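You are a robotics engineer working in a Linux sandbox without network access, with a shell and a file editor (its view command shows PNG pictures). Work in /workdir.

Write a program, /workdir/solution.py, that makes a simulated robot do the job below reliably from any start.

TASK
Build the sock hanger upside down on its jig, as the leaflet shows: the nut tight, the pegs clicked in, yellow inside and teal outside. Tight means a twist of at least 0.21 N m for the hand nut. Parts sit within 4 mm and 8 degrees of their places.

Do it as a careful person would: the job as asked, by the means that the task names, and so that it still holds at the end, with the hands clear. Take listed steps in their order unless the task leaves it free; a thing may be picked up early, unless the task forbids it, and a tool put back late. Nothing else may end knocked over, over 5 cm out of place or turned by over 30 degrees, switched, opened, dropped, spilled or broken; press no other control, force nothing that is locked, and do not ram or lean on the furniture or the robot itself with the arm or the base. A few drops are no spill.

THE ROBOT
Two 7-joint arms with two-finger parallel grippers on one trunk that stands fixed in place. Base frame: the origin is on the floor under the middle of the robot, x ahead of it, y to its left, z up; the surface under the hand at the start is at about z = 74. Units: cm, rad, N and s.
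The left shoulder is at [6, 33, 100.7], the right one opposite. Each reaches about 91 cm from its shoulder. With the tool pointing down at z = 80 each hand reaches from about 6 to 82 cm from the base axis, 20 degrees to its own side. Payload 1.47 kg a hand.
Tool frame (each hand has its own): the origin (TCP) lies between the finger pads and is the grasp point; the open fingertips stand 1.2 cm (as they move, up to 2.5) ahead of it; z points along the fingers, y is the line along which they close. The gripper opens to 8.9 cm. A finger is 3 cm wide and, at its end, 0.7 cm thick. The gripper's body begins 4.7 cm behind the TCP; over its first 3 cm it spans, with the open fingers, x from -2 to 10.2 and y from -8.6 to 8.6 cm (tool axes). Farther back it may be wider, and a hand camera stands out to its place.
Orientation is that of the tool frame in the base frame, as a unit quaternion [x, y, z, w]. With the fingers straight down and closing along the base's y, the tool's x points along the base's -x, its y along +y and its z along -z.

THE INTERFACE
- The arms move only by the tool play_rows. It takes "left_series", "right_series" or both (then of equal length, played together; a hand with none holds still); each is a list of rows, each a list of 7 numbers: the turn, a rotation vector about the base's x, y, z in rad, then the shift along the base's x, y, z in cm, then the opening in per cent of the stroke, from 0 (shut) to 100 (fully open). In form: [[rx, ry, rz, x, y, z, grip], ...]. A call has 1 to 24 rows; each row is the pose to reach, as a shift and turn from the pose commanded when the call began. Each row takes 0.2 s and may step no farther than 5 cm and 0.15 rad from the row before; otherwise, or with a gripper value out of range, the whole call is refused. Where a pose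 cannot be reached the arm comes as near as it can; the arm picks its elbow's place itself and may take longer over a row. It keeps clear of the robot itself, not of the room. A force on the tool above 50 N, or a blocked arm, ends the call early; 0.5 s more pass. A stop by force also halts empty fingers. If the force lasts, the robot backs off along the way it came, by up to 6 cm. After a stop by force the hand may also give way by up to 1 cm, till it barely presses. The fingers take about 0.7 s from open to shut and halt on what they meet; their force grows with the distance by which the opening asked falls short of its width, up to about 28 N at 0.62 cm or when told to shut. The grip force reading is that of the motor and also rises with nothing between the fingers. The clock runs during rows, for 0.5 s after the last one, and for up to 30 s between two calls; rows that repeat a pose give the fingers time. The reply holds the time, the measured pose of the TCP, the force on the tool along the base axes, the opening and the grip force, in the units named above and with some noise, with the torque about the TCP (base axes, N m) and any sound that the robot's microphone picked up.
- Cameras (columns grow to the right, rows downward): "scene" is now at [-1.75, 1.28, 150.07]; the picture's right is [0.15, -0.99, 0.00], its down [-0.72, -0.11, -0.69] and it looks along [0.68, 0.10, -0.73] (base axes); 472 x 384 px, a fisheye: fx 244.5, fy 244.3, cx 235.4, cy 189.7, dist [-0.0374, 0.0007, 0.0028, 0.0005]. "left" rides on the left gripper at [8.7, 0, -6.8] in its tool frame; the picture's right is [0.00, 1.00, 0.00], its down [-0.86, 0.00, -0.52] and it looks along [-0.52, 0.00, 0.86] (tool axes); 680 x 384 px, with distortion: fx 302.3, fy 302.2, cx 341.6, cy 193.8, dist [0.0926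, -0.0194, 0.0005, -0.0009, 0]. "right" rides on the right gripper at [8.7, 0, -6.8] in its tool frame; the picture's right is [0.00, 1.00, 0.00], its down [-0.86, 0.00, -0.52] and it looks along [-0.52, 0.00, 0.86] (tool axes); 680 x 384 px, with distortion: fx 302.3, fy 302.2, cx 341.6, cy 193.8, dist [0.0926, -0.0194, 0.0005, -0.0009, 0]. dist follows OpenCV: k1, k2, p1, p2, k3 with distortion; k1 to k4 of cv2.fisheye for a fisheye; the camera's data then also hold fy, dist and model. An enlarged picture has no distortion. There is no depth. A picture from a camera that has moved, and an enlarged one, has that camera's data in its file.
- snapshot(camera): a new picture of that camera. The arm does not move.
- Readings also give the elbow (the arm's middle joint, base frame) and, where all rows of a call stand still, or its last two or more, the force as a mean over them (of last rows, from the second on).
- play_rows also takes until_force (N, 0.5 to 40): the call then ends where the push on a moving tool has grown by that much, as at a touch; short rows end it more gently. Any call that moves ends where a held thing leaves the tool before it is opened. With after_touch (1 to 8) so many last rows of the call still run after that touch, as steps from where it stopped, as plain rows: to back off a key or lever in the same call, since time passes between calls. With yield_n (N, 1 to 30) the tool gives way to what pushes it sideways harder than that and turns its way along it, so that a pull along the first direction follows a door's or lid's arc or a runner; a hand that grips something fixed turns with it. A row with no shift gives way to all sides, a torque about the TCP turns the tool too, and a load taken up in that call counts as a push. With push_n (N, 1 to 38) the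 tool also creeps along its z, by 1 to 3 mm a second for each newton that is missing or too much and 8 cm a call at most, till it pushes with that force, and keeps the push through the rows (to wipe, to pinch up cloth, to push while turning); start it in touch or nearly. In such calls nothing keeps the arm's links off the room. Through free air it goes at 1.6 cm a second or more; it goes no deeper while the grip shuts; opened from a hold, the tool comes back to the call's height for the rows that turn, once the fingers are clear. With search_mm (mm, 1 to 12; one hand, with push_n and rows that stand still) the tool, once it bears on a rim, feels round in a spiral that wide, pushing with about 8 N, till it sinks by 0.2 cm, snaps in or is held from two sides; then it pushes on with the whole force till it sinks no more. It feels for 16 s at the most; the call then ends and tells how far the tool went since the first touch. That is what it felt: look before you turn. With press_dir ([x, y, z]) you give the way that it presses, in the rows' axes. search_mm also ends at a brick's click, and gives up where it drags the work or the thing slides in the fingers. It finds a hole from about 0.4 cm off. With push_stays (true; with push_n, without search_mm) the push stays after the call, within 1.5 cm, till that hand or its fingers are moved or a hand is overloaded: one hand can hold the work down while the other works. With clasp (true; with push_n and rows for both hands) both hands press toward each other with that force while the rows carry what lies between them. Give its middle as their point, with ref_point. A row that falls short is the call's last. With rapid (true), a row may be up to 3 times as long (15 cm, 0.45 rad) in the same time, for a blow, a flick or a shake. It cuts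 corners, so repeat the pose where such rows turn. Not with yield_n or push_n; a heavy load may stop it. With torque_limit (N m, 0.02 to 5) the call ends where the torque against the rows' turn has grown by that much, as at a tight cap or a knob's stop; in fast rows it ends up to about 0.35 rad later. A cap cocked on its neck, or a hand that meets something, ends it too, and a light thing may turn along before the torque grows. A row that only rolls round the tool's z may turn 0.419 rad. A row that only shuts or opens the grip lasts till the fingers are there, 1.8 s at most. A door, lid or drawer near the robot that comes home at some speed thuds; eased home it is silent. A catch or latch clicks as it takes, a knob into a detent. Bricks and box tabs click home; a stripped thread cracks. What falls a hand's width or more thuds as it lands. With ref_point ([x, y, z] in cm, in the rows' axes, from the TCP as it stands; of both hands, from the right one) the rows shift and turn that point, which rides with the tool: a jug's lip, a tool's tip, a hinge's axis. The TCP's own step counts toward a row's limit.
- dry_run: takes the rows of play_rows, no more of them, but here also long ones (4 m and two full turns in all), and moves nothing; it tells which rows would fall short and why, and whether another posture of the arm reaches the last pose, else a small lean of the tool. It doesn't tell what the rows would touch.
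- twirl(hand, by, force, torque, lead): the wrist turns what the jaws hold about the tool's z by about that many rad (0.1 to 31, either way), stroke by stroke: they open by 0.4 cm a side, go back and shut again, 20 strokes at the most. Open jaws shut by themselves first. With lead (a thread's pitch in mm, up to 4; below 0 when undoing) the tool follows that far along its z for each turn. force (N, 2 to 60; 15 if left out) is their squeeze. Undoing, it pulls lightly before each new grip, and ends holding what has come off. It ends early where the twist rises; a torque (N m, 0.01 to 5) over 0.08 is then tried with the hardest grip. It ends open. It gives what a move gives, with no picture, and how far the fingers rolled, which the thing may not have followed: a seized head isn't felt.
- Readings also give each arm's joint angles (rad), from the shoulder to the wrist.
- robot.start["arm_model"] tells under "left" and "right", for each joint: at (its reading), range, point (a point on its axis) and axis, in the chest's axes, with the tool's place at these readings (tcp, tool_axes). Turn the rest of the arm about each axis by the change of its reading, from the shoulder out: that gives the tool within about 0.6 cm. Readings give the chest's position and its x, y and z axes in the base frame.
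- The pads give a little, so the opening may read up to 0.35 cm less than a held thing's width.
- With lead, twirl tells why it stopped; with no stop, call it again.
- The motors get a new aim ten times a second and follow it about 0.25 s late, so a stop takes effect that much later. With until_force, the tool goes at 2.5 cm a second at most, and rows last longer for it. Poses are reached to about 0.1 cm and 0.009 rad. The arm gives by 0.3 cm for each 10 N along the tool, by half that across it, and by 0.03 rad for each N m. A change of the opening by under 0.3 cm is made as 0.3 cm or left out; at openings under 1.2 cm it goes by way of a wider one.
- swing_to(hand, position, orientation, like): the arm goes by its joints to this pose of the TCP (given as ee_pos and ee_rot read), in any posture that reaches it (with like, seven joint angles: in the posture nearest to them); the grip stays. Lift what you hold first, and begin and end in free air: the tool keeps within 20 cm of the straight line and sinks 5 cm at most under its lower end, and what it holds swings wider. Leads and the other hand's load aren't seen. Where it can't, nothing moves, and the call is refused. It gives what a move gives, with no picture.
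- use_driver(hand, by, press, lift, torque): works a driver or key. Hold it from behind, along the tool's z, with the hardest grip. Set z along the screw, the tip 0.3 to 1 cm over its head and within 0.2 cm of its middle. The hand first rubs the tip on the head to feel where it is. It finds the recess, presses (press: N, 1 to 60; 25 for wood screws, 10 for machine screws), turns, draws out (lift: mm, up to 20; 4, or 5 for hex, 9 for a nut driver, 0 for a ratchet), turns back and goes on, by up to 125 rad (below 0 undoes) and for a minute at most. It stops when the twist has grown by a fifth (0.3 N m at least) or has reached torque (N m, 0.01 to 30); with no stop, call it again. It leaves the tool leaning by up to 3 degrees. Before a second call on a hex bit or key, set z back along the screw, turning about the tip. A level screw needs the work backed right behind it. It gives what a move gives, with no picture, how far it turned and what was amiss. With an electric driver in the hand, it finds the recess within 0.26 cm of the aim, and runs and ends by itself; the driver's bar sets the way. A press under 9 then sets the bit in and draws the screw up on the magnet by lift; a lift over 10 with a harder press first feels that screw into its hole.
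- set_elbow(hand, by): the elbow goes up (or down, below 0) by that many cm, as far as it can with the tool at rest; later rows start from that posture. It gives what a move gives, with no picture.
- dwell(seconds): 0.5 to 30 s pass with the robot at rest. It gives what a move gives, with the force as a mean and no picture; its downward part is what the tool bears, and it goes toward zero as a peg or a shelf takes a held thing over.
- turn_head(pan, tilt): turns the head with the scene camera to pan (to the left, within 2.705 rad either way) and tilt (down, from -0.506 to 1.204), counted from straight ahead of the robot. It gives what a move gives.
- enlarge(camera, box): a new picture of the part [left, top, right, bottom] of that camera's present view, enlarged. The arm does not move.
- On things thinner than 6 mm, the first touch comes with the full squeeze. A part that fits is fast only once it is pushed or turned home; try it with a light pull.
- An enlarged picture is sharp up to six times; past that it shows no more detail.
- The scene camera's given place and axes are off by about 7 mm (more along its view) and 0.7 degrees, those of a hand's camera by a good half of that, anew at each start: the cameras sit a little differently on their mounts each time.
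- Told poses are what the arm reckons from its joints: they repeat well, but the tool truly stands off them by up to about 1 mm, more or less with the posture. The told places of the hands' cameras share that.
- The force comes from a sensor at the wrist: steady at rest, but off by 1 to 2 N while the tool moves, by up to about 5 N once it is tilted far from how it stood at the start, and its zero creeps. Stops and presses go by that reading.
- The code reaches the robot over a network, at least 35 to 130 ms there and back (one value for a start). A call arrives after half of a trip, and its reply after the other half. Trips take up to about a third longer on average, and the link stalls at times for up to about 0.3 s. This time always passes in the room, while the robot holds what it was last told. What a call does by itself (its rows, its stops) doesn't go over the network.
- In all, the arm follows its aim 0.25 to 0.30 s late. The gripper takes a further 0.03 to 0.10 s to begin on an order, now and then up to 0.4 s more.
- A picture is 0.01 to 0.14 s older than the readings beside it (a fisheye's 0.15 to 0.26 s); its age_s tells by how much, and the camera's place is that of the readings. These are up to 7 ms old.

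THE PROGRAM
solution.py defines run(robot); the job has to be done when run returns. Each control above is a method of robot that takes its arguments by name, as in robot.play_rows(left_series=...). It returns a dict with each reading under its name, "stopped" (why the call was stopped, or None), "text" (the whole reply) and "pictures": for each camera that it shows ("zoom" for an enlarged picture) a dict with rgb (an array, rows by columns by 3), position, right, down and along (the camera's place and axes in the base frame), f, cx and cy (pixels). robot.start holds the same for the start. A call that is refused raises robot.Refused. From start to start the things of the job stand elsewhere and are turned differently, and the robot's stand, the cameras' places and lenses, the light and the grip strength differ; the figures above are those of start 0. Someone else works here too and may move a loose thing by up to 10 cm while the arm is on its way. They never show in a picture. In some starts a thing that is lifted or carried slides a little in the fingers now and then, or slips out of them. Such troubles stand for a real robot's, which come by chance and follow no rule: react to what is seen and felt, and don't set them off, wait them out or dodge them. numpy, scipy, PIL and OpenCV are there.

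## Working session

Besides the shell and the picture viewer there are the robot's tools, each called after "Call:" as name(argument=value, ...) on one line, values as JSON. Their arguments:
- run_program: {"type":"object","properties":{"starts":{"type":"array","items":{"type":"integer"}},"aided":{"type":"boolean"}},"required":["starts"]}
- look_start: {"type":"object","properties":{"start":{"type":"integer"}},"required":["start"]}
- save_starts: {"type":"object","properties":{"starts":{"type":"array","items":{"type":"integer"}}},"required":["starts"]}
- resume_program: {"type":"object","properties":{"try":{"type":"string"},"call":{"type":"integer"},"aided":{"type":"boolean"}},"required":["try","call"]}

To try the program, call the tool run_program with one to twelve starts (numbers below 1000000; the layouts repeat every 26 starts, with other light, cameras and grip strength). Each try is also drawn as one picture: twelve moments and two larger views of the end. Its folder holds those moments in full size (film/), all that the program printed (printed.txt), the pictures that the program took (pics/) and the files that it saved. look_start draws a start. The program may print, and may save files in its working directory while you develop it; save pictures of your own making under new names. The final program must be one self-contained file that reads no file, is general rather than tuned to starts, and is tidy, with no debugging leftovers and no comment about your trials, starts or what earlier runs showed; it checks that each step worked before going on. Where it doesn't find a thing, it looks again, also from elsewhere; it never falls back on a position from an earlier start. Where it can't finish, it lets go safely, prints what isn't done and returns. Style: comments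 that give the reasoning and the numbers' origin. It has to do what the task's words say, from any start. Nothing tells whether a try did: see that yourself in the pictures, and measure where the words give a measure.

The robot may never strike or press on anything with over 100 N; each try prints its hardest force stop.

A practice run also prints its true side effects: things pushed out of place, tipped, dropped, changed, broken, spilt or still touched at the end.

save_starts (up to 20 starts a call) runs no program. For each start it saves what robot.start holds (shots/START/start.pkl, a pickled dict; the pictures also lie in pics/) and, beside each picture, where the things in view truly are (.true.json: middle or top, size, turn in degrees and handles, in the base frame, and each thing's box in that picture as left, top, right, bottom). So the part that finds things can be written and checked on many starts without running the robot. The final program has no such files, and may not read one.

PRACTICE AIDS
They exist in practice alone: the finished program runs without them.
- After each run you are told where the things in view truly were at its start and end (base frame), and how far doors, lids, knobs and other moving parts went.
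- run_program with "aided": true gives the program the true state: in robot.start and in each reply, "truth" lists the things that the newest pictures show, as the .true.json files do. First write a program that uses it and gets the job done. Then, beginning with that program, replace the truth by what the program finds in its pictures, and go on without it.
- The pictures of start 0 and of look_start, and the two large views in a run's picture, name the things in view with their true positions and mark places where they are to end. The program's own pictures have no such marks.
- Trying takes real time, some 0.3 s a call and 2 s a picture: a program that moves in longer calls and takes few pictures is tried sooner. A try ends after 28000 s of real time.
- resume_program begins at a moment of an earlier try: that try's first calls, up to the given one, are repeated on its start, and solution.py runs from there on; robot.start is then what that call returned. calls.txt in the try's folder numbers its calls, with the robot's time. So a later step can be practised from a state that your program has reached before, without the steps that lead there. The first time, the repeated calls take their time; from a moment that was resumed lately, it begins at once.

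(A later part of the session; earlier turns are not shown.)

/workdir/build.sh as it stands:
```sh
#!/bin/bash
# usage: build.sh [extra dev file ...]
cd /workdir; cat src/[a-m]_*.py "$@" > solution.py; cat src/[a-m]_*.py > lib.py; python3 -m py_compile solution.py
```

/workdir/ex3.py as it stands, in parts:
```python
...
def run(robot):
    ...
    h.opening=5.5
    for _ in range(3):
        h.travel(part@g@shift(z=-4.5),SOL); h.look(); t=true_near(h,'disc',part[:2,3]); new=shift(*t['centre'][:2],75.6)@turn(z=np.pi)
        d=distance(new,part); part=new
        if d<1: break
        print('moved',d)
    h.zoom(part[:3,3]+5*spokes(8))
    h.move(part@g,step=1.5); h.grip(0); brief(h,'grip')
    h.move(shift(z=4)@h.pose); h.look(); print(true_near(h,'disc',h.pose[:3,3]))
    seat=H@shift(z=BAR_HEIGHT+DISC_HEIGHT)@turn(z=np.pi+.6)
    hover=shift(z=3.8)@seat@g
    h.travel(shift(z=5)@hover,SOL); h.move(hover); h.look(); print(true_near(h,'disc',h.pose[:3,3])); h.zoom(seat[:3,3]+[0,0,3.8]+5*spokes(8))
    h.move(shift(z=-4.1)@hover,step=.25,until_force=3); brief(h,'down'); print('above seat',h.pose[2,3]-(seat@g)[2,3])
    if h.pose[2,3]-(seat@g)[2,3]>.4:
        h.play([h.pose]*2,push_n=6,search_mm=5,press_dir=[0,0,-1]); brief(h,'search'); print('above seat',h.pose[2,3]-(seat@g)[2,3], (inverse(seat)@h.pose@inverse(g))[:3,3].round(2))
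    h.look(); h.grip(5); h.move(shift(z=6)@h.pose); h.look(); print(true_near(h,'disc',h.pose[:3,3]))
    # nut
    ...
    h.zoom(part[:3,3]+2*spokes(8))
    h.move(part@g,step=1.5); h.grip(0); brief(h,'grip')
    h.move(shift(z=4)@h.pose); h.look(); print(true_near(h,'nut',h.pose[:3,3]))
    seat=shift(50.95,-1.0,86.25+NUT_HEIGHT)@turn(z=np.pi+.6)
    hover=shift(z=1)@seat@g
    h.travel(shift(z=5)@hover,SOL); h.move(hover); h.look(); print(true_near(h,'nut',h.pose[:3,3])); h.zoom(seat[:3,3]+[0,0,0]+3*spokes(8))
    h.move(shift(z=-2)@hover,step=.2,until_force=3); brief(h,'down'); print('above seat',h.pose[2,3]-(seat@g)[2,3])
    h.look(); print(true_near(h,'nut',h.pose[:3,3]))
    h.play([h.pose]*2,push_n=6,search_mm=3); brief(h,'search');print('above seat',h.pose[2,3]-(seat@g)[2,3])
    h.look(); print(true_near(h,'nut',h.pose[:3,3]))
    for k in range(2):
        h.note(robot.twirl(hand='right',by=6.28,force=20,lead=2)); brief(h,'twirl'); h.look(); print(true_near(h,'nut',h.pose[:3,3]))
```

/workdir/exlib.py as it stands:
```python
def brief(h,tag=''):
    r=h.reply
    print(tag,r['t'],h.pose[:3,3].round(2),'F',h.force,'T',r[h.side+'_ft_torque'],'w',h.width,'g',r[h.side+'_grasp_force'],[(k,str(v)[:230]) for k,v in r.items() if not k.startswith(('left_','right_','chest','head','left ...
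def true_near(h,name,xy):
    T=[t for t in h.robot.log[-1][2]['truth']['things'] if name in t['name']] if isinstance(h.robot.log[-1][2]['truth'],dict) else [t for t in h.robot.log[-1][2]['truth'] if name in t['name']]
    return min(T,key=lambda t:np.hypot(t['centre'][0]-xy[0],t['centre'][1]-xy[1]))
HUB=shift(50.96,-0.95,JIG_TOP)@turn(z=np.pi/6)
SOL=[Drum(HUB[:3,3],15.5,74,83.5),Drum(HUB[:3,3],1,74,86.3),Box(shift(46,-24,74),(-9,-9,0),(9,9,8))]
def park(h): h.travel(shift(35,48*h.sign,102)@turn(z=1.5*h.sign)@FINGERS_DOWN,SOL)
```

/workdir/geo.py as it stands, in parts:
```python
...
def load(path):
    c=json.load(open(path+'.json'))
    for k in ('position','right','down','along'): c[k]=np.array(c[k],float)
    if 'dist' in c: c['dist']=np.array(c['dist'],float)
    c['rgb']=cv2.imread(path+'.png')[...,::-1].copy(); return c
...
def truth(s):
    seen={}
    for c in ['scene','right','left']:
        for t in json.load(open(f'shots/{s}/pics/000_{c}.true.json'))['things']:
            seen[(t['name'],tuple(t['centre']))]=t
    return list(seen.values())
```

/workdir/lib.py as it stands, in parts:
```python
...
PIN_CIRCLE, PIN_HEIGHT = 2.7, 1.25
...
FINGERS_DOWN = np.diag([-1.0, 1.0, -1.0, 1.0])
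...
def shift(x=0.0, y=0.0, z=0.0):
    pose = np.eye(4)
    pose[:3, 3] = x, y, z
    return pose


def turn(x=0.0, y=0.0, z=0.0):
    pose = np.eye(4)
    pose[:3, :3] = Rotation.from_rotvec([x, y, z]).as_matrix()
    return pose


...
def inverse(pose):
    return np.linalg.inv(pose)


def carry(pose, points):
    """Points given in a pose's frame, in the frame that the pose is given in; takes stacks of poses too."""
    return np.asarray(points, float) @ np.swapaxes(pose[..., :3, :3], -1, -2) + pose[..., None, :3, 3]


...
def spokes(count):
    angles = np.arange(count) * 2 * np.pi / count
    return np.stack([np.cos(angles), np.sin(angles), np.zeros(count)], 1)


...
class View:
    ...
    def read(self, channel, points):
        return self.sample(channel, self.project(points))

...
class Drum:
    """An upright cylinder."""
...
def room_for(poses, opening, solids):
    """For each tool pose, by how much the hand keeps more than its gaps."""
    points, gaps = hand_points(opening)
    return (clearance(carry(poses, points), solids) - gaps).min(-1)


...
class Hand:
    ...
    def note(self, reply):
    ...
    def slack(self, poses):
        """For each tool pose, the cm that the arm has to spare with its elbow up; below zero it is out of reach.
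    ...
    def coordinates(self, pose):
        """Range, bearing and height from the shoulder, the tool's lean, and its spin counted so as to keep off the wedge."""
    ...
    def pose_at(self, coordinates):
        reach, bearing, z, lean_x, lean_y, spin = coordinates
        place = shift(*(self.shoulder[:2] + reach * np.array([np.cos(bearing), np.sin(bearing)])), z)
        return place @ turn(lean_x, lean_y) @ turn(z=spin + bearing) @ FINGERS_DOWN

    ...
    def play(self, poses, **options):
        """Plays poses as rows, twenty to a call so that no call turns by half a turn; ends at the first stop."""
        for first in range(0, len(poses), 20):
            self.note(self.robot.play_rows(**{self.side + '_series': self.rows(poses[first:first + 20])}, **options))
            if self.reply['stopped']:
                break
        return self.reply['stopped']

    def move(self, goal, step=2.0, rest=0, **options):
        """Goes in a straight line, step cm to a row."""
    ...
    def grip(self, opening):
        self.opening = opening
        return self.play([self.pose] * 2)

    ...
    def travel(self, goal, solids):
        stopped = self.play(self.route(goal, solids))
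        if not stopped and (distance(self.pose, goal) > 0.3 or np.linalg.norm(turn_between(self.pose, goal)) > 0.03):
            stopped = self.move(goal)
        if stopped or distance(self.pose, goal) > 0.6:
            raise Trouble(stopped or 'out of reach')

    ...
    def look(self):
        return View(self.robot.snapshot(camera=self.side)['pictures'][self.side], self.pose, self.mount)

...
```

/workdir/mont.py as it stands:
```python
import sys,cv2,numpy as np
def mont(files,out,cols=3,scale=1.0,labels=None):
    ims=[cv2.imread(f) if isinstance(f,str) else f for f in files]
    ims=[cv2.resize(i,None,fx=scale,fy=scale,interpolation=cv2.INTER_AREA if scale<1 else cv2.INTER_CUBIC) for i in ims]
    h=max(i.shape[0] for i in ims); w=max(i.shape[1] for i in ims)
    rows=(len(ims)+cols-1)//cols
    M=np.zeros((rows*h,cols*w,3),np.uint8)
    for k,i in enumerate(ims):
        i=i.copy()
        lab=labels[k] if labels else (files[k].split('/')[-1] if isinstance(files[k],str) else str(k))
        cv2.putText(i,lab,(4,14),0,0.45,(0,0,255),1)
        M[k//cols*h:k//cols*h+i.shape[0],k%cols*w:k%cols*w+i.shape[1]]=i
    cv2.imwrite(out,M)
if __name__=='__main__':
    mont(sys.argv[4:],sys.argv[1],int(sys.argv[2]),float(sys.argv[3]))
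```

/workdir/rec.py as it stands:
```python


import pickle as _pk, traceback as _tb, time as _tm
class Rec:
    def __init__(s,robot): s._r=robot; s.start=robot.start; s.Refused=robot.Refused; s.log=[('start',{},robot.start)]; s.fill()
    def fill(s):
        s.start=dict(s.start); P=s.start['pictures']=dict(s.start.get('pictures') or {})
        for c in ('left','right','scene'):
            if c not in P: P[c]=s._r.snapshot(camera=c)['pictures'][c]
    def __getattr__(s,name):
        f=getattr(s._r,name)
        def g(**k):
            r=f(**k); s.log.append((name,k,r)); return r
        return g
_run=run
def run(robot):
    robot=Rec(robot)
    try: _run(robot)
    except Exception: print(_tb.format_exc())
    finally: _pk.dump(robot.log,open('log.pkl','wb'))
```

Call:
resume_program(try="009_start0", call=105, aided=true)

```text
start 0: the program ran to its end; ended at 239 s after 38 calls; force stops 0; side effects: none; picture: runs/011_start0/film.png
truly, at the start (base frame, cm): hanger arm middle [38.6, 21.5, 74.7], turned 85.0 degrees; hanger arm middle [47.0, 23.8, 74.7], turned -94.0 degrees; hanger arm middle [70.8, 32.1, 74.7], turned 86.0 degrees; hanger arm middle [52.3, 34.4, 74.7], turned 106.0 degrees; hanger arm middle [63.0, 35.4, 74.7], turned 103.0 degrees; hanger arm middle [58.3, 20.6, 74.7], turned 142.0 degrees; locking disc middle [80.6, -34.9, 74.8], turned 52.0 degrees; hand nut middle [63.2, -19.8, 74.7], turned -114.0 degrees; yellow swivel peg middle [42.6, -17.7, 78.3], turned -110.0 degrees; yellow swivel peg middle [41.0, -21.9, 78.3], turned -110.0 degrees; yellow swivel peg middle [39.5, -26.1, 78.3], turned -110.0 degrees; yellow swivel peg middle [46.5, -19.1, 78.3], turned -110.0 degrees; yellow swivel peg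 middle [45.0, -23.3, 78.3], turned -110.0 degrees; yellow swivel peg middle [43.4, -27.6, 78.3], turned -110.0 degrees; teal swivel peg middle [50.5, -20.6, 78.3], turned -110.0 degrees; teal swivel peg middle [48.9, -24.8, 78.3], turned -110.0 degrees
truly, at the end (base frame, cm): hanger arm middle [58.5, 3.4, 82.4], turned 31.0 degrees; hanger arm middle [51.1, 7.9, 82.4], turned 89.0 degrees; hanger arm middle [58.4, -5.6, 82.4], turned -31.0 degrees; hanger arm middle [43.2, -5.4, 82.4], turned -149.0 degrees; hanger arm middle [50.8, -9.9, 82.4], turned -89.0 degrees; hanger arm middle [43.3, 3.5, 82.4], turned 150.0 degrees; locking disc middle [50.8, -1.0, 83.9], turned 84.0 degrees; hand nut middle [50.9, -1.0, 86.2], turned -74.0 degrees; yellow swivel peg middle [42.6, -17.7, 78.3], turned -110.0 degrees; yellow swivel peg middle [41.0, -21.9, 78.3], turned -110.0 degrees; yellow swivel peg middle [39.5, -26.1, 78.3], turned -110.0 degrees; yellow swivel peg middle [43.4, -27.6, 78.3], turned -110.0 degrees; teal swivel peg middle [47.4, -29.0, 78.3], turned -110.0 degrees; hanger hub middle [50.9, -1.0, 80.7], turned -92.0 degrees; peg holder middle [47.0, -24.1, 74.8], turned -110.0 degrees; leaflet middle [71.4, 15.0, 82.4], turned -93.0 degrees
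7.23] F [ 0.1  -0.12  0.07] T [0.0, 0.0, 0.01] w 2.97 g 27.8 []
{'name': 'locking disc', 'centre': [80.6, -34.9, 78.8], 'size': [8.8, 8.8, 1.6], 'yaw': 52.0, 'tilt': 0, 'foot_top_z': [78.0, 79.6]}
{'name': 'locking disc', 'centre': [50.9, -0.9, 87.6], 'size': [8.8, 8.8, 1.6], 'yaw': 84.0, 'tilt': 2, 'foot_top_z': [86.6, 88.7]}
down 167.7 [50.56 -1.28 86.31] F [-0.2 -0.3  0.3] T [0.05, -0.02, 0.02] w 2.97 g 28.2 [('stopped in row 17 (right hand)', "the force on the tool changed by as much as was asked; the commanded pose now lies on the row's line, as far along as the tool got")]
above seat 0.020256376673486898
{'name': 'locking disc', 'centre': [51.1, -0.9, 83.9], 'size': [8.8, 8.8, 1.6], 'yaw': 84.0, 'tilt': 0, 'foot_top_z': [83.1, 84.7]}
grip 176.9 [ 63.09 -19.81  76.76] F [-0.2   0.03 -0.11] T [0.0, -0.02, 0.0] w 3.23 g 28.0 []
{'name': 'hand nut', 'centre': [63.2, -19.8, 78.8], 'size': [3.3, 3.2, 1.4], 'yaw': -114.0, 'tilt': 0, 'foot_top_z': [78.0, 79.5]}
{'name': 'hand nut', 'centre': [51.0, -0.9, 87.9], 'size': [3.3, 3.2, 1.4], 'yaw': -80.0, 'tilt': 0, 'foot_top_z': [87.2, 88.6]}
down 184.9 [50.93 -0.97 88.66] F [0.2 0.1 0.3] T [-0.02, 0.01, 0.01] w 3.23 g 28.1 [('stopped in row 10 (right hand)', "the force on the tool changed by as much as was asked; the commanded pose now lies on the row's line, as far along as the tool got")]
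above seat -0.3900000000000148
{'name': 'hand nut', 'centre': [51.0, -0.9, 86.6], 'size': [3.3, 3.2, 1.4], 'yaw': -79.0, 'tilt': 0, 'foot_top_z': [85.9, 87.3]}
search 191.2 [50.64 -1.1  88.77] F [-0.13 -0.55  5.41] T [-0.05, 0.08, 0.0] w 3.23 g 27.6 [('the right tool went since the first touch', '[-0.28, -0.13, 0.11]'), ('stopped in row 2 (right hand)', 'it sank and bears again, or is held from two sides; the commanded pose is now the measured one')]
above seat -0.28000000000001535
{'name': 'hand nut', 'centre': [50.8, -1.1, 86.7], 'size': [3.3, 3.2, 1.4], 'yaw': -78.0, 'tilt': 2, 'foot_top_z': [86.0, 87.5]}
twirl 210.8 [50.83 -1.05 88.73] F [ 0.21 -0.04 -0.28] T [0.04, 0.01, 0.0] w 4.84 g 0.1 [('fingers rolled', '6.283'), ('strokes', '3')]
{'name': 'hand nut', 'centre': [50.9, -1.0, 86.4], 'size': [3.3, 3.2, 1.4], 'yaw': -77.0, 'tilt': 0, 'foot_top_z': [85.7, 87.1]}
twirl 239.2 [50.66 -1.02 88.75] F [ 0.04  0.02 -0.22] T [0.0, 0.03, 0.01] w 4.8 g 0.0 [('fingers rolled', '6.283'), ('strokes', '3')]
{'name': 'hand nut', 'centre': [50.9, -1.0, 86.2], 'size': [3.3, 3.2, 1.4], 'yaw': -74.0, 'tilt': 0, 'foot_top_z': [85.5, 86.9]}
```

```bash
cd /workdir && python3 mont.py my/m.png 3 0.75 $(ls runs/011_start0/pics/*.png | tail -15); ls runs/011_start0/pics/*.png | wc -l; tail -12 runs/011_start0/calls.txt;  python3 -c "
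import pickle
L=pickle.load(open('runs/011_start0/log.pkl','rb'))
for n,k,r in L:
    if n=='twirl': print(r['text'])
    if n=='snapshot' and 'truth' in r:
        T=r['truth']; T=T['things'] if isinstance(T,dict) else T
        h=[t for t in T if 'hub' in t['name']]
        if h: hh=h
print(hh)
" | tail -32 | cut -c1-400
```

```text
19
132 180.7 s play_rows
133 182.0 s play_rows
134 182.2 s snapshot
135 182.3 s enlarge
136 184.9 s play_rows
137 185.0 s snapshot
138 191.2 s play_rows
139 191.3 s snapshot
140 210.8 s twirl
141 210.9 s snapshot
142 239.2 s twirl
143 239.3 s snapshot
right_joint angles: [1.538, 0.606, -1.091, 1.827, 0.607, 1.065, 2.752]
right_elbow: [11.32, -14.49, 123.4]
chest position: [0.01, -0.02, 100.71]
chest axes: [[1.0, 0.0, 0.0], [0.0, 1.0, 0.0], [0.0, 0.0, 1.0]]
head pan, tilt: [0.15, 0.815]
fingers rolled: 6.283
strokes: 3
t: 239.2
left_ee_pos: [35.0, 47.97, 101.94]
left_ee_rot: [-0.681, 0.732, 0.0, 0.0]
left_contact_force: [0.2, -0.9, 0.9]
left_mean force: [0.08, -0.75, 0.82]
left_ft_torque: [0.15, 0.02, -0.01]
left_grip_width: 3.04
left_grasp_force: 0.1
left_joint angles: [0.274, -0.648, -0.585, 2.358, -0.347, 1.358, -1.778]
left_elbow: [-6.92, 39.61, 126.7]
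right_ee_pos: [50.66, -1.02, 88.75]
right_ee_rot: [-0.298, 0.954, -0.002, 0.011]
right_contact_force: [0.2, 0.0, -0.2]
right_mean force: [0.04, 0.02, -0.22]
right_ft_torque: [0.0, 0.03, 0.01]
right_grip_width: 4.8
right_grasp_force: 0.0
right_joint angles: [1.157, 0.389, -0.597, 1.852, 0.251, 0.958, 2.99]
right_elbow: [14.8, -20.33, 126.21]
chest position: [0.01, -0.02, 100.71]
chest axes: [[1.0, 0.0, 0.0], [0.0, 1.0, 0.0], [0.0, 0.0, 1.0]]
head pan, tilt: [0.15, 0.815]
fingers rolled: 6.283
strokes: 3
[{'name': 'hanger hub', 'centre': [50.9, -1.0, 80.7], 'size': [9.2, 9.2, 11.3], 'yaw': -92.0, 'tilt': 0, 'foot_top_z': [75.0, 86.3]}]
```

View /workdir/my/m.png

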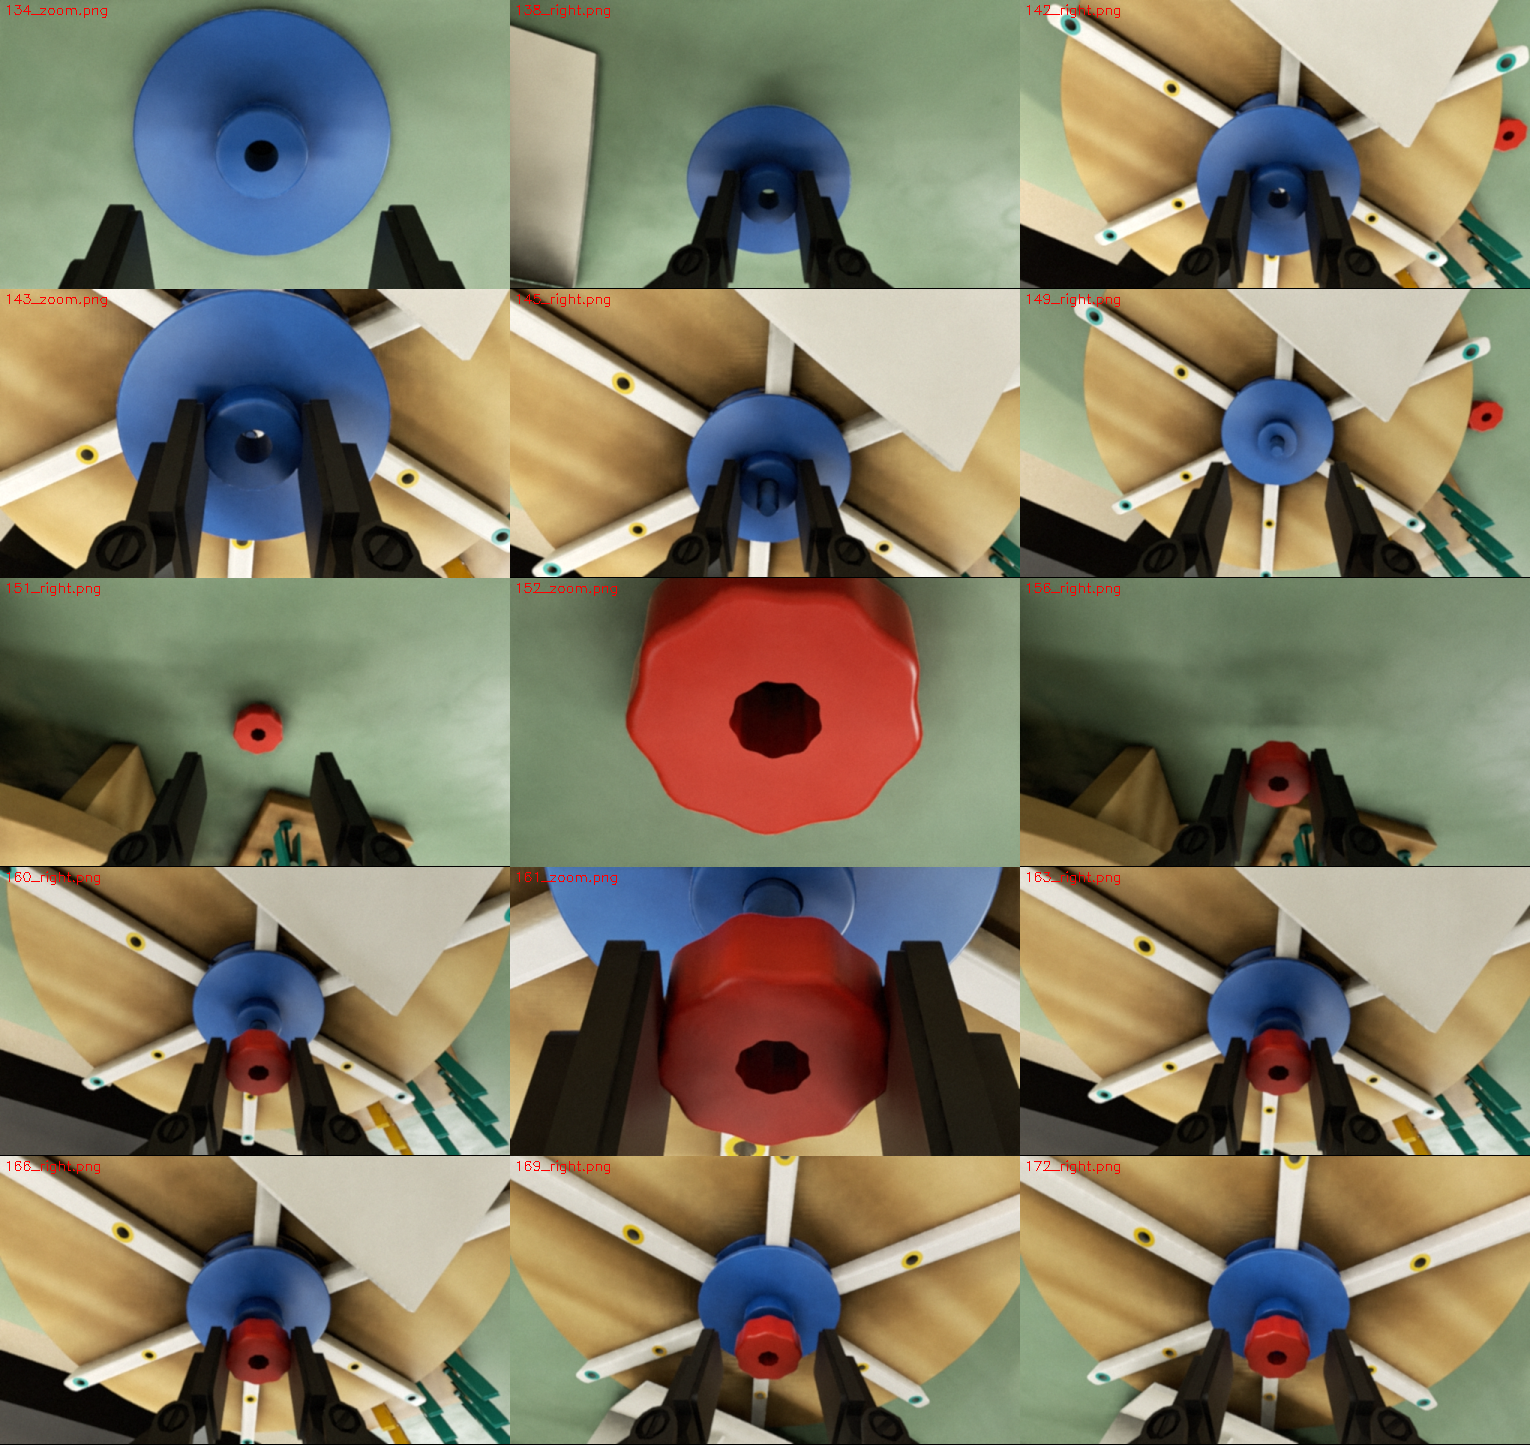

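View /workdir/runs/011_start0/film.png

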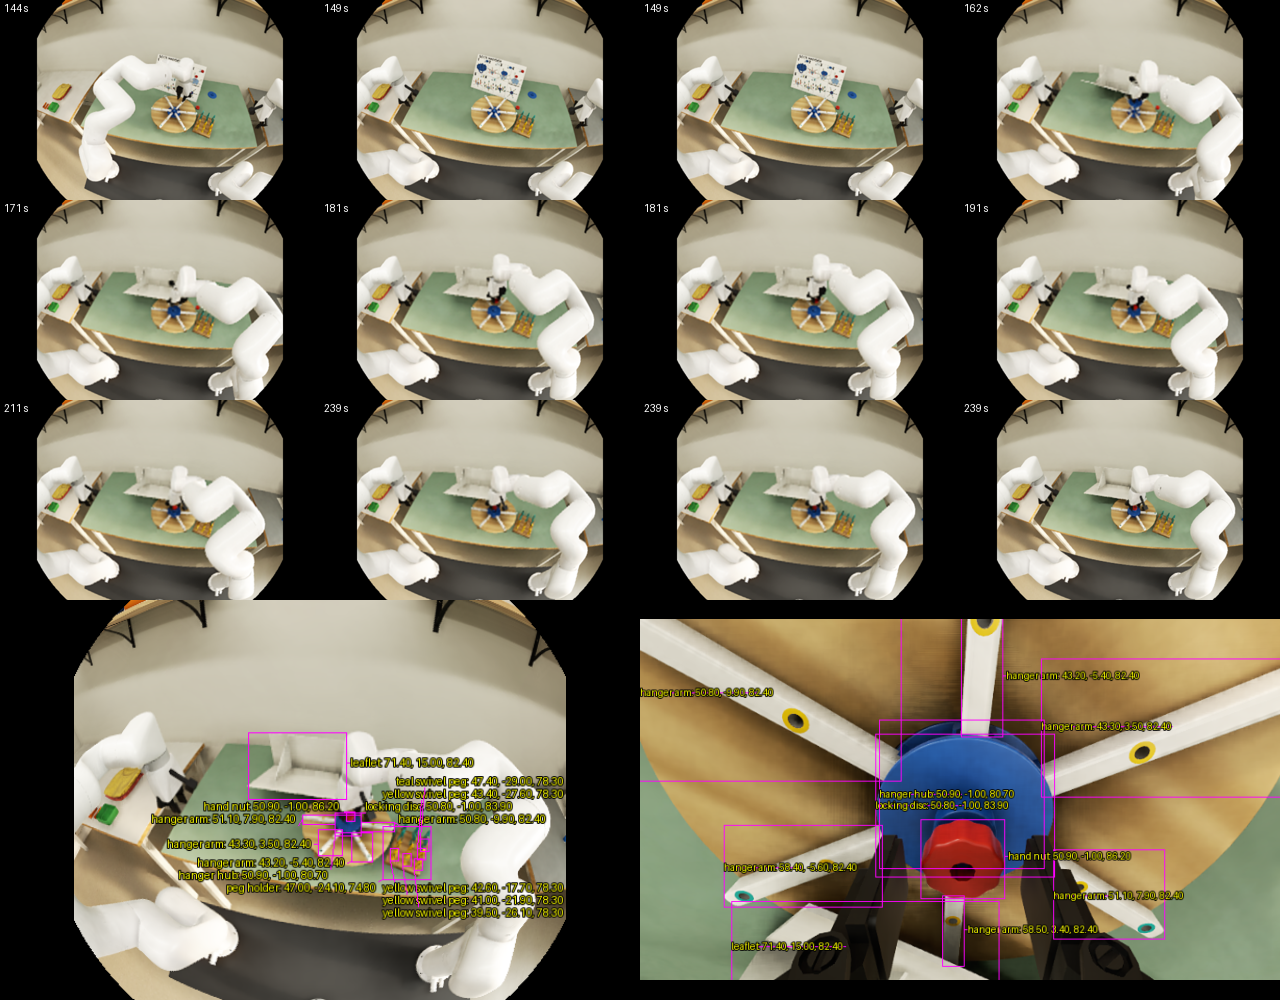

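```bash
cd /workdir && python3 -c "
import pickle
for f in ('009','011'):
  L=pickle.load(open('runs/%s_start0/log.pkl'%f,'rb'))
  for n,k,r in L:
    if 'truth' in r:
        T=r['truth']; T=T['things'] if isinstance(T,dict) else T
        h=[t for t in T if 'leaf' in t['name']]
        if h: print(f,r.get('t'),h)
"; grep -h leaflet shots/*/pics/*.true.json | head -3 | cut -c1-300; python3 - <<'EOF'
import sys; sys.path.insert(0,'/workdir')
import os; os.chdir('/workdir')
from geo import *
for s in range(26):
    for t in truth(s):
        if 'leaf' in t['name'] or 'holder' in t['name']: print(s,t)
EOF
```

```text
011 153.0 [{'name': 'leaflet', 'centre': [84.5, -1.6, 87.3], 'size': [42.0, 19.3, 26.5], 'yaw': -108.0, 'tilt': 0, 'foot_top_z': [74.0, 100.5]}]
011 None [{'name': 'leaflet', 'centre': [84.5, -1.6, 87.3], 'size': [42.0, 19.3, 26.5], 'yaw': -108.0, 'tilt': 0, 'foot_top_z': [74.0, 100.5]}]
011 None [{'name': 'leaflet', 'centre': [84.5, -1.6, 87.3], 'size': [42.0, 19.3, 26.5], 'yaw': -108.0, 'tilt': 0, 'foot_top_z': [74.0, 100.5]}]
011 154.6 [{'name': 'leaflet', 'centre': [84.5, -1.6, 87.3], 'size': [42.0, 19.3, 26.5], 'yaw': -108.0, 'tilt': 0, 'foot_top_z': [74.0, 100.5]}]
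011 156.1 [{'name': 'leaflet', 'centre': [84.5, -1.6, 87.3], 'size': [42.0, 19.3, 26.5], 'yaw': -108.0, 'tilt': 0, 'foot_top_z': [74.0, 100.5]}]
011 157.2 [{'name': 'leaflet', 'centre': [84.5, -1.6, 87.3], 'size': [42.0, 19.3, 26.5], 'yaw': -108.0, 'tilt': 0, 'foot_top_z': [74.0, 100.5]}]
011 None [{'name': 'leaflet', 'centre': [84.5, -1.6, 87.3], 'size': [42.0, 19.3, 26.5], 'yaw': -108.0, 'tilt': 0, 'foot_top_z': [74.0, 100.5]}]
011 161.6 [{'name': 'leaflet', 'centre': [69.2, 15.8, 86.4], 'size': [42.0, 19.3, 26.5], 'yaw': -104.0, 'tilt': 76, 'foot_top_z': [73.9, 99.0]}]
011 163.1 [{'name': 'leaflet', 'centre': [71.2, 15.1, 82.5], 'size': [42.0, 19.3, 26.5], 'yaw': -93.0, 'tilt': 95, 'foot_top_z': [71.8, 93.2]}]
011 None [{'name': 'leaflet', 'centre': [71.3, 15.0, 82.4], 'size': [42.0, 19.3, 26.5], 'yaw': -93.0, 'tilt': 95, 'foot_top_z': [71.6, 93.2]}]
011 239.2 [{'name': 'leaflet', 'centre': [71.4, 15.0, 82.4], 'size': [42.0, 19.3, 26.5], 'yaw': -93.0, 'tilt': 95, 'foot_top_z': [71.6, 93.2]}]
011 None [{'name': 'leaflet', 'centre': [71.4, 15.0, 82.4], 'size': [42.0, 19.3, 26.5], 'yaw': -93.0, 'tilt': 95, 'foot_top_z': [71.6, 93.2]}]
```

```bash
cd /workdir && sed -i 's/Box(shift(46,-24,74),(-9,-9,0),(9,9,8))\]/Box(shift(46,-24,74),(-9,-9,0),(9,9,8)),Box(shift(84.5,-1.6,74)@turn(z=-.314),(-9.7,-21,0),(9.7,21,27))]/' exlib.py && python3 - <<'EOF'
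s=open('ex3.py').read()
i=s.index("    h.play([h.pose]*2,push_n=6,search_mm=3)")
s=s[:i]+'''    for k,(by,f) in enumerate(((6.28,20),(12.6,20),(31,20),(31,20))):
        h.note(robot.twirl(hand='right',by=by,force=f,lead=2,torque=.3)); brief(h,'twirl'); h.look(); print(true_near(h,'nut',h.pose[:3,3]),h.joints)
        if 'stop' in h.reply['text'].lower(): print(h.reply['text'][-500:])
'''
s=s.replace("h.move(shift(z=4)@h.pose); h.look(); print(true_near(h,'disc',h.pose[:3,3]))","h.move(shift(z=4)@h.pose); h.load=carry(inverse(g),4.4*spokes(8)+[0,0,-1.6])")
open('ex3.py','w').write(s)
EOF
./build.sh exlib.py ex3.py rec.py
```

```text
(no output)
```

Call:
resume_program(try="009_start0", call=105, aided=true)

```text
start 0: the program ran to its end; ended at 381 s after 40 calls; force stops 0; side effects: none; picture: runs/012_start0/film.png
truly, at the start (base frame, cm): hanger arm middle [38.6, 21.5, 74.7], turned 85.0 degrees; hanger arm middle [47.0, 23.8, 74.7], turned -94.0 degrees; hanger arm middle [70.8, 32.1, 74.7], turned 86.0 degrees; hanger arm middle [52.3, 34.4, 74.7], turned 106.0 degrees; hanger arm middle [63.0, 35.4, 74.7], turned 103.0 degrees; hanger arm middle [58.3, 20.6, 74.7], turned 142.0 degrees; locking disc middle [80.6, -34.9, 74.8], turned 52.0 degrees; hand nut middle [63.2, -19.8, 74.7], turned -114.0 degrees; yellow swivel peg middle [42.6, -17.7, 78.3], turned -110.0 degrees; yellow swivel peg middle [41.0, -21.9, 78.3], turned -110.0 degrees; yellow swivel peg middle [39.5, -26.1, 78.3], turned -110.0 degrees; yellow swivel peg middle [46.5, -19.1, 78.3], turned -110.0 degrees; yellow swivel peg middle [45.0, -23.3, 78.3], turned -110.0 degrees; yellow swivel peg middle [43.4, -27.6, 78.3], turned -110.0 degrees; teal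 swivel peg middle [50.5, -20.6, 78.3], turned -110.0 degrees; teal swivel peg middle [48.9, -24.8, 78.3], turned -110.0 degrees
truly, at the end (base frame, cm): hanger arm middle [59.0, 2.9, 82.4], turned 27.0 degrees; hanger arm middle [51.5, 7.8, 82.4], turned 88.0 degrees; hanger arm middle [58.4, -6.0, 82.4], turned -33.0 degrees; hanger arm middle [43.1, -5.1, 82.4], turned -152.0 degrees; hanger arm middle [50.5, -9.9, 82.4], turned -93.0 degrees; hanger arm middle [43.6, 3.8, 82.4], turned 148.0 degrees; locking disc middle [51.1, -1.1, 83.9], turned 82.0 degrees; hand nut middle [51.0, -1.1, 85.4], turned -87.0 degrees; yellow swivel peg middle [42.6, -17.7, 78.3], turned -110.0 degrees; yellow swivel peg middle [41.0, -21.9, 78.3], turned -110.0 degrees; yellow swivel peg middle [39.5, -26.1, 78.3], turned -110.0 degrees; yellow swivel peg middle [43.4, -27.6, 78.3], turned -110.0 degrees; teal swivel peg middle [47.4, -29.0, 78.3], turned -110.0 degrees; hanger hub middle [51.0, -1.1, 80.7], turned -95.0 degrees; peg holder middle [47.0, -24.1, 74.8], turned -110.0 degrees; leaflet middle [84.5, -1.6, 87.3], turned -108.0 degrees
 86.0, 'tilt': 1, 'foot_top_z': [86.9, 88.6]}
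down 169.1 [50.57 -1.31 86.31] F [-0.1 -0.2  0.2] T [0.05, -0.01, 0.02] w 2.97 g 27.8 [('stopped in row 17 (right hand)', "the force on the tool changed by as much as was asked; the commanded pose now lies on the row's line, as far along as the tool got")]
above seat 0.020256376673486898
{'name': 'locking disc', 'centre': [51.0, -1.0, 83.9], 'size': [8.8, 8.8, 1.6], 'yaw': 86.0, 'tilt': 0, 'foot_top_z': [83.1, 84.7]}
grip 177.5 [ 63.2  -19.85  76.92] F [ 0.22  0.07 -0.13] T [0.02, 0.03, 0.01] w 3.23 g 27.8 []
{'name': 'hand nut', 'centre': [63.2, -19.9, 78.7], 'size': [3.3, 3.2, 1.4], 'yaw': -114.0, 'tilt': 0, 'foot_top_z': [78.0, 79.4]}
{'name': 'hand nut', 'centre': [51.0, -1.0, 87.8], 'size': [3.3, 3.2, 1.4], 'yaw': -80.0, 'tilt': 0, 'foot_top_z': [87.1, 88.5]}
down 185.3 [50.97 -0.97 88.79] F [ 0.7  0.2 -0.3] T [0.06, 0.06, -0.01] w 3.23 g 28.6 [('stopped in row 8 (right hand)', "the force on the tool changed by as much as was asked; the commanded pose now lies on the row's line, as far along as the tool got")]
above seat -0.2600000000000051
{'name': 'hand nut', 'centre': [51.0, -1.0, 86.6], 'size': [3.3, 3.2, 1.4], 'yaw': -80.0, 'tilt': 0, 'foot_top_z': [85.9, 87.3]}
twirl 204.7 [50.99 -0.88 88.58] F [ 0.2   0.06 -0.43] T [0.02, -0.02, 0.0] w 4.84 g 0.0 [('fingers rolled', '6.283'), ('strokes', '3')]
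{'name': 'hand nut', 'centre': [51.0, -0.9, 86.4], 'size': [3.3, 3.2, 1.4], 'yaw': -79.0, 'tilt': 0, 'foot_top_z': [85.7, 87.1]} [ 1.499  0.614 -1.059  1.792  0.597  1.094  2.766]
twirl 255.2 [50.88 -0.99 88.22] F [-0.07 -0.03 -0.15] T [0.0, 0.0, 0.0] w 4.84 g 0.1 [('fingers rolled', '12.601'), ('strokes', '5')]
{'name': 'hand nut', 'centre': [50.9, -1.0, 86.0], 'size': [3.3, 3.2, 1.4], 'yaw': -80.0, 'tilt': 0, 'foot_top_z': [85.3, 86.7]} [ 1.077  0.4   -0.517  1.829  0.237  0.972  3.033]
twirl 317.9 [50.77 -1.02 87.77] F [-0.18 -0.06 -0.05] T [-0.04, -0.03, 0.01] w 4.8 g 0.1 [('fingers rolled', '15.882'), ('strokes', '6')]
{'name': 'hand nut', 'centre': [50.9, -1.0, 85.6], 'size': [3.3, 3.2, 1.4], 'yaw': 92.0, 'tilt': 0, 'foot_top_z': [84.9, 86.3]} [ 1.368  0.515 -0.871  1.824  0.464  1.018  3.067]
twirl 380.8 [50.97 -1.03 87.72] F [-0.11  0.03 -0.01] T [0.01, -0.02, 0.0] w 4.8 g 0.0 [('fingers rolled', '15.708'), ('strokes', '6')]
{'name': 'hand nut', 'centre': [51.0, -1.1, 85.4], 'size': [3.3, 3.2, 1.4], 'yaw': -87.0, 'tilt': 0, 'foot_top_z': [84.7, 86.1]} [ 1.414  0.553 -0.932  1.813  0.503  1.035  3.067]
```

```bash
cd /workdir && python3 -c "
import pickle
L=pickle.load(open('runs/012_start0/log.pkl','rb'))
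for n,k,r in L:
    if n=='twirl':
        print(k,{a:b for a,b in r.items() if not a.startswith(('left','chest','head','truth','text','pictures'))})
        T=r['truth']; T=T['things'] if isinstance(T,dict) else T
        print([ (t['name'],t['centre'],t['yaw'],t['tilt'],t['foot_top_z']) for t in T if any(w in t['name'] for w in ('hub','nut','disc'))])
"; tail -9 runs/012_start0/calls.txt; python3 mont.py my/m.png 3 0.75 $(ls runs/012_start0/pics/*.png | tail -6)
```

```text
{'hand': 'right', 'by': 6.28, 'force': 20, 'lead': 2, 'torque': 0.3} {'stopped': None, 't': 204.7, 'right_ee_pos': [50.99, -0.88, 88.58], 'right_ee_rot': [-0.298, 0.955, -0.001, 0.001], 'right_contact_force': [-0.1, -0.1, -0.1], 'right_mean force': [0.2, 0.06, -0.43], 'right_ft_torque': [0.02, -0.02, 0.0], 'right_grip_width': 4.84, 'right_grasp_force': 0.0, 'right_joint angles': [1.499, 0.614, -1.059, 1.792, 0.597, 1.094, 2.766], 'right_elbow': [11.9, -14.39, 123.11], 'fingers rolled': 6.283, 'strokes': 3}
[('locking disc', [51.0, -0.9, 83.9], 42.0, 0, [83.1, 84.7]), ('hand nut', [51.0, -0.9, 86.4], -79.0, 0, [85.7, 87.1])]
{'hand': 'right', 'by': 12.6, 'force': 20, 'lead': 2, 'torque': 0.3} {'stopped': None, 't': 255.2, 'right_ee_pos': [50.88, -0.99, 88.22], 'right_ee_rot': [-0.281, 0.96, 0.001, 0.001], 'right_contact_force': [0.0, 0.0, -0.1], 'right_mean force': [-0.07, -0.03, -0.15], 'right_ft_torque': [0.0, 0.0, 0.0], 'right_grip_width': 4.84, 'right_grasp_force': 0.1, 'right_joint angles': [1.077, 0.4, -0.517, 1.829, 0.237, 0.972, 3.033], 'right_elbow': [15.7, -20.51, 125.89], 'fingers rolled': 12.601, 'strokes': 5}
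[('locking disc', [50.9, -1.0, 83.9], 9.0, 0, [83.1, 84.7]), ('hand nut', [50.9, -1.0, 86.0], -80.0, 0, [85.3, 86.7]), ('hanger hub', [50.9, -1.0, 80.7], -169.0, 0, [75.0, 86.3])]
{'hand': 'right', 'by': 31, 'force': 20, 'lead': 2, 'torque': 0.3} {'stopped': None, 't': 317.9, 'right_ee_pos': [50.77, -1.02, 87.77], 'right_ee_rot': [-0.191, 0.982, 0.003, -0.001], 'right_contact_force': [-0.2, 0.2, 0.0], 'right_mean force': [-0.18, -0.06, -0.05], 'right_ft_torque': [-0.04, -0.03, 0.01], 'right_grip_width': 4.8, 'right_grasp_force': 0.1, 'right_joint angles': [1.368, 0.515, -0.871, 1.824, 0.464, 1.018, 3.067], 'right_elbow': [13.4, -16.8, 124.5], 'fingers rolled': 15.882, 'strokes': 6}
[('locking disc', [50.9, -1.1, 83.9], -31.0, 0, [83.1, 84.7]), ('hand nut', [50.9, -1.0, 85.6], 92.0, 0, [84.9, 86.3]), ('hanger hub', [50.9, -1.0, 80.7], 151.0, 0, [75.0, 86.3])]
{'hand': 'right', 'by': 31, 'force': 20, 'lead': 2, 'torque': 0.3} {'stopped': None, 't': 380.8, 'right_ee_pos': [50.97, -1.03, 87.72], 'right_ee_rot': [-0.181, 0.984, -0.004, 0.002], 'right_contact_force': [-0.1, -0.1, -0.2], 'right_mean force': [-0.11, 0.03, -0.01], 'right_ft_torque': [0.01, -0.02, 0.0], 'right_grip_width': 4.8, 'right_grasp_force': 0.0, 'right_joint angles': [1.414, 0.553, -0.932, 1.813, 0.503, 1.035, 3.067], 'right_elbow': [13.01, -15.78, 124.01], 'fingers rolled': 15.708, 'strokes': 6}
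[('locking disc', [51.1, -1.1, 83.9], 82.0, 0, [83.1, 84.7]), ('hand nut', [51.0, -1.1, 85.4], -87.0, 0, [84.7, 86.1]), ('hanger hub', [51.0, -1.1, 80.7], -95.0, 0, [75.0, 86.3])]
137 185.4 s snapshot
138 204.7 s twirl
139 204.8 s snapshot
140 255.2 s twirl
141 255.3 s snapshot
142 317.9 s twirl
143 318.2 s snapshot
144 380.8 s twirl
145 380.9 s snapshot
```

View /workdir/my/m.png

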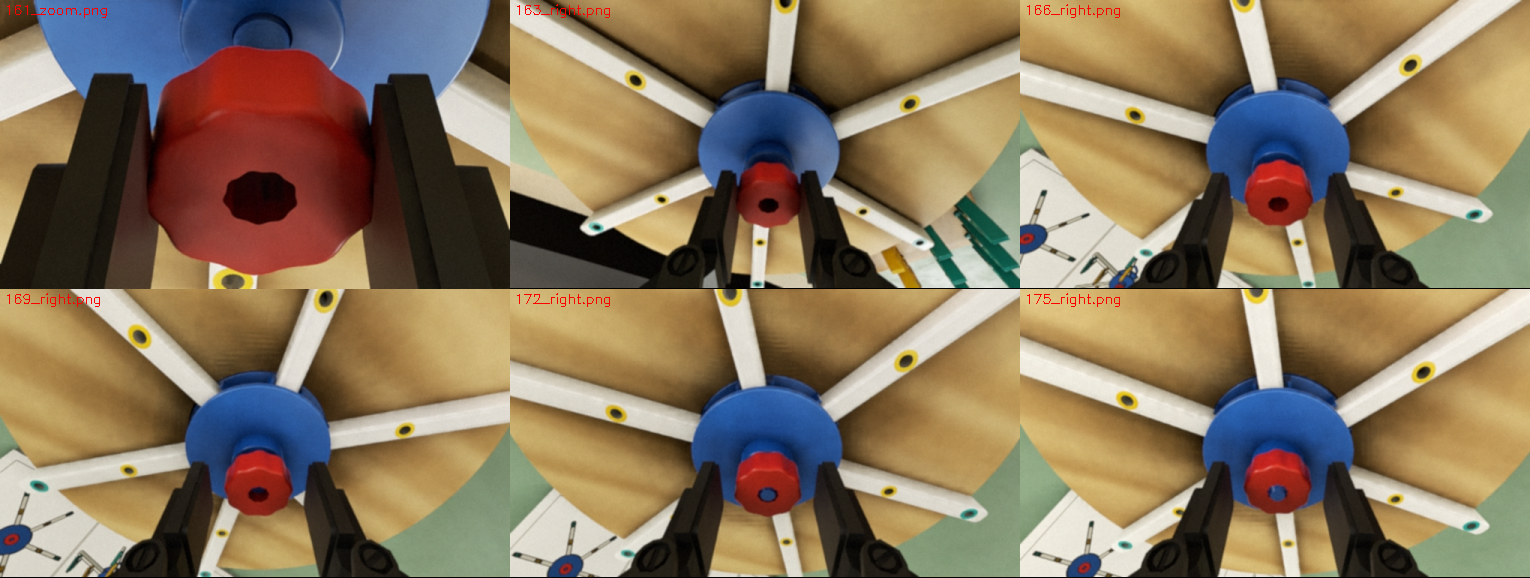

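```bash
cd /workdir && cat > ex4.py <<'EOF'
def things(h,*names):
    T=h.robot.log[-1][2]['truth']; T=T['things'] if isinstance(T,dict) else T
    return [(t['name'][-4:],t['centre'],t['yaw'],t['tilt']) for t in T if any(w in t['name'] for w in names)]
def run(robot):
    L,R=Hand(robot,'left'),Hand(robot,'right'); h=R; R.opening=0
    C=np.array([50.97,-0.97,0])
    S=SOL+[Drum(C,12,92,125),Drum(C,7.5,85,92)]
    bar=HUB@turn(z=np.pi/3)@shift(PIN_CIRCLE,0,1.5)
    hold=bar@shift(11,0,-.25)@turn(y=.55)@turn(z=np.pi)@FINGERS_DOWN@shift(z=-2.5)
    print(hold.round(2),L.slack(hold),room_for(hold[None],3,S[1:]))
    L.opening=3.2; L.travel(hold@shift(z=-5),S); L.look(); L.move(hold,step=1.5); L.grip(0); brief(L,'hold')
    z=h.pose[2,3]; c=h.coordinates(h.pose); print('spin',c[5],h.joints)
    def at(spin,z):
        c2=h.coordinates(shift(*C[:2],z)@FINGERS_DOWN); c2[5]=spin; return h.pose_at(c2)
    def roll(a,b,z,lead,step=.4,**o):
        n=int(np.ceil(abs(b-a)/step)); return h.play([at(a+(b-a)*k/n,z+lead*(b-a)*k/n/2/np.pi) for k in range(1,n+1)],**o)
    a=c[5]; lo,hi=1.6,5.4
    for k in range(14):
        st=roll(a,lo,z,.2,step=.39,torque_limit=.08)
        b=h.coordinates(h.pose)[5]; z+=.2*(b-a)/2/np.pi
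        brief(h,'stroke %d %.2f'%(k,a-b)); print('   L',h.reply['left_contact_force'],h.joints[6])
        if st: break
        h.grip(4.2); 
        if k%3==0: h.look(); print(things(h,'nut','hub'))
        roll(lo,hi,z,0); a=hi; h.grip(0)
    h.look(); print(things(h,'nut','hub'))
    for k in range(10):
        a=h.coordinates(h.pose)[5]
        h.play([at(a-.04*j,z) for j in (1,2,2,2)]); print(round(h.coordinates(h.pose)[5],3),h.reply['right_ft_torque'],h.force,h.width,h.reply['left_contact_force'],h.reply.get('sound'))
        if abs(h.reply['right_ft_torque'][2])>.33: break
    h.look(); print(things(h,'nut','hub'))
    h.grip(4.4); h.move(shift(z=5)@h.pose); h.look(); print(things(h,'nut','hub'))
    L.grip(3.2); L.move(hold@shift(z=-5)); L.travel(shift(35,48,102)@turn(z=1.5)@FINGERS_DOWN,S)
EOF
./build.sh exlib.py ex4.py rec.py
```

```text
(no output)
```

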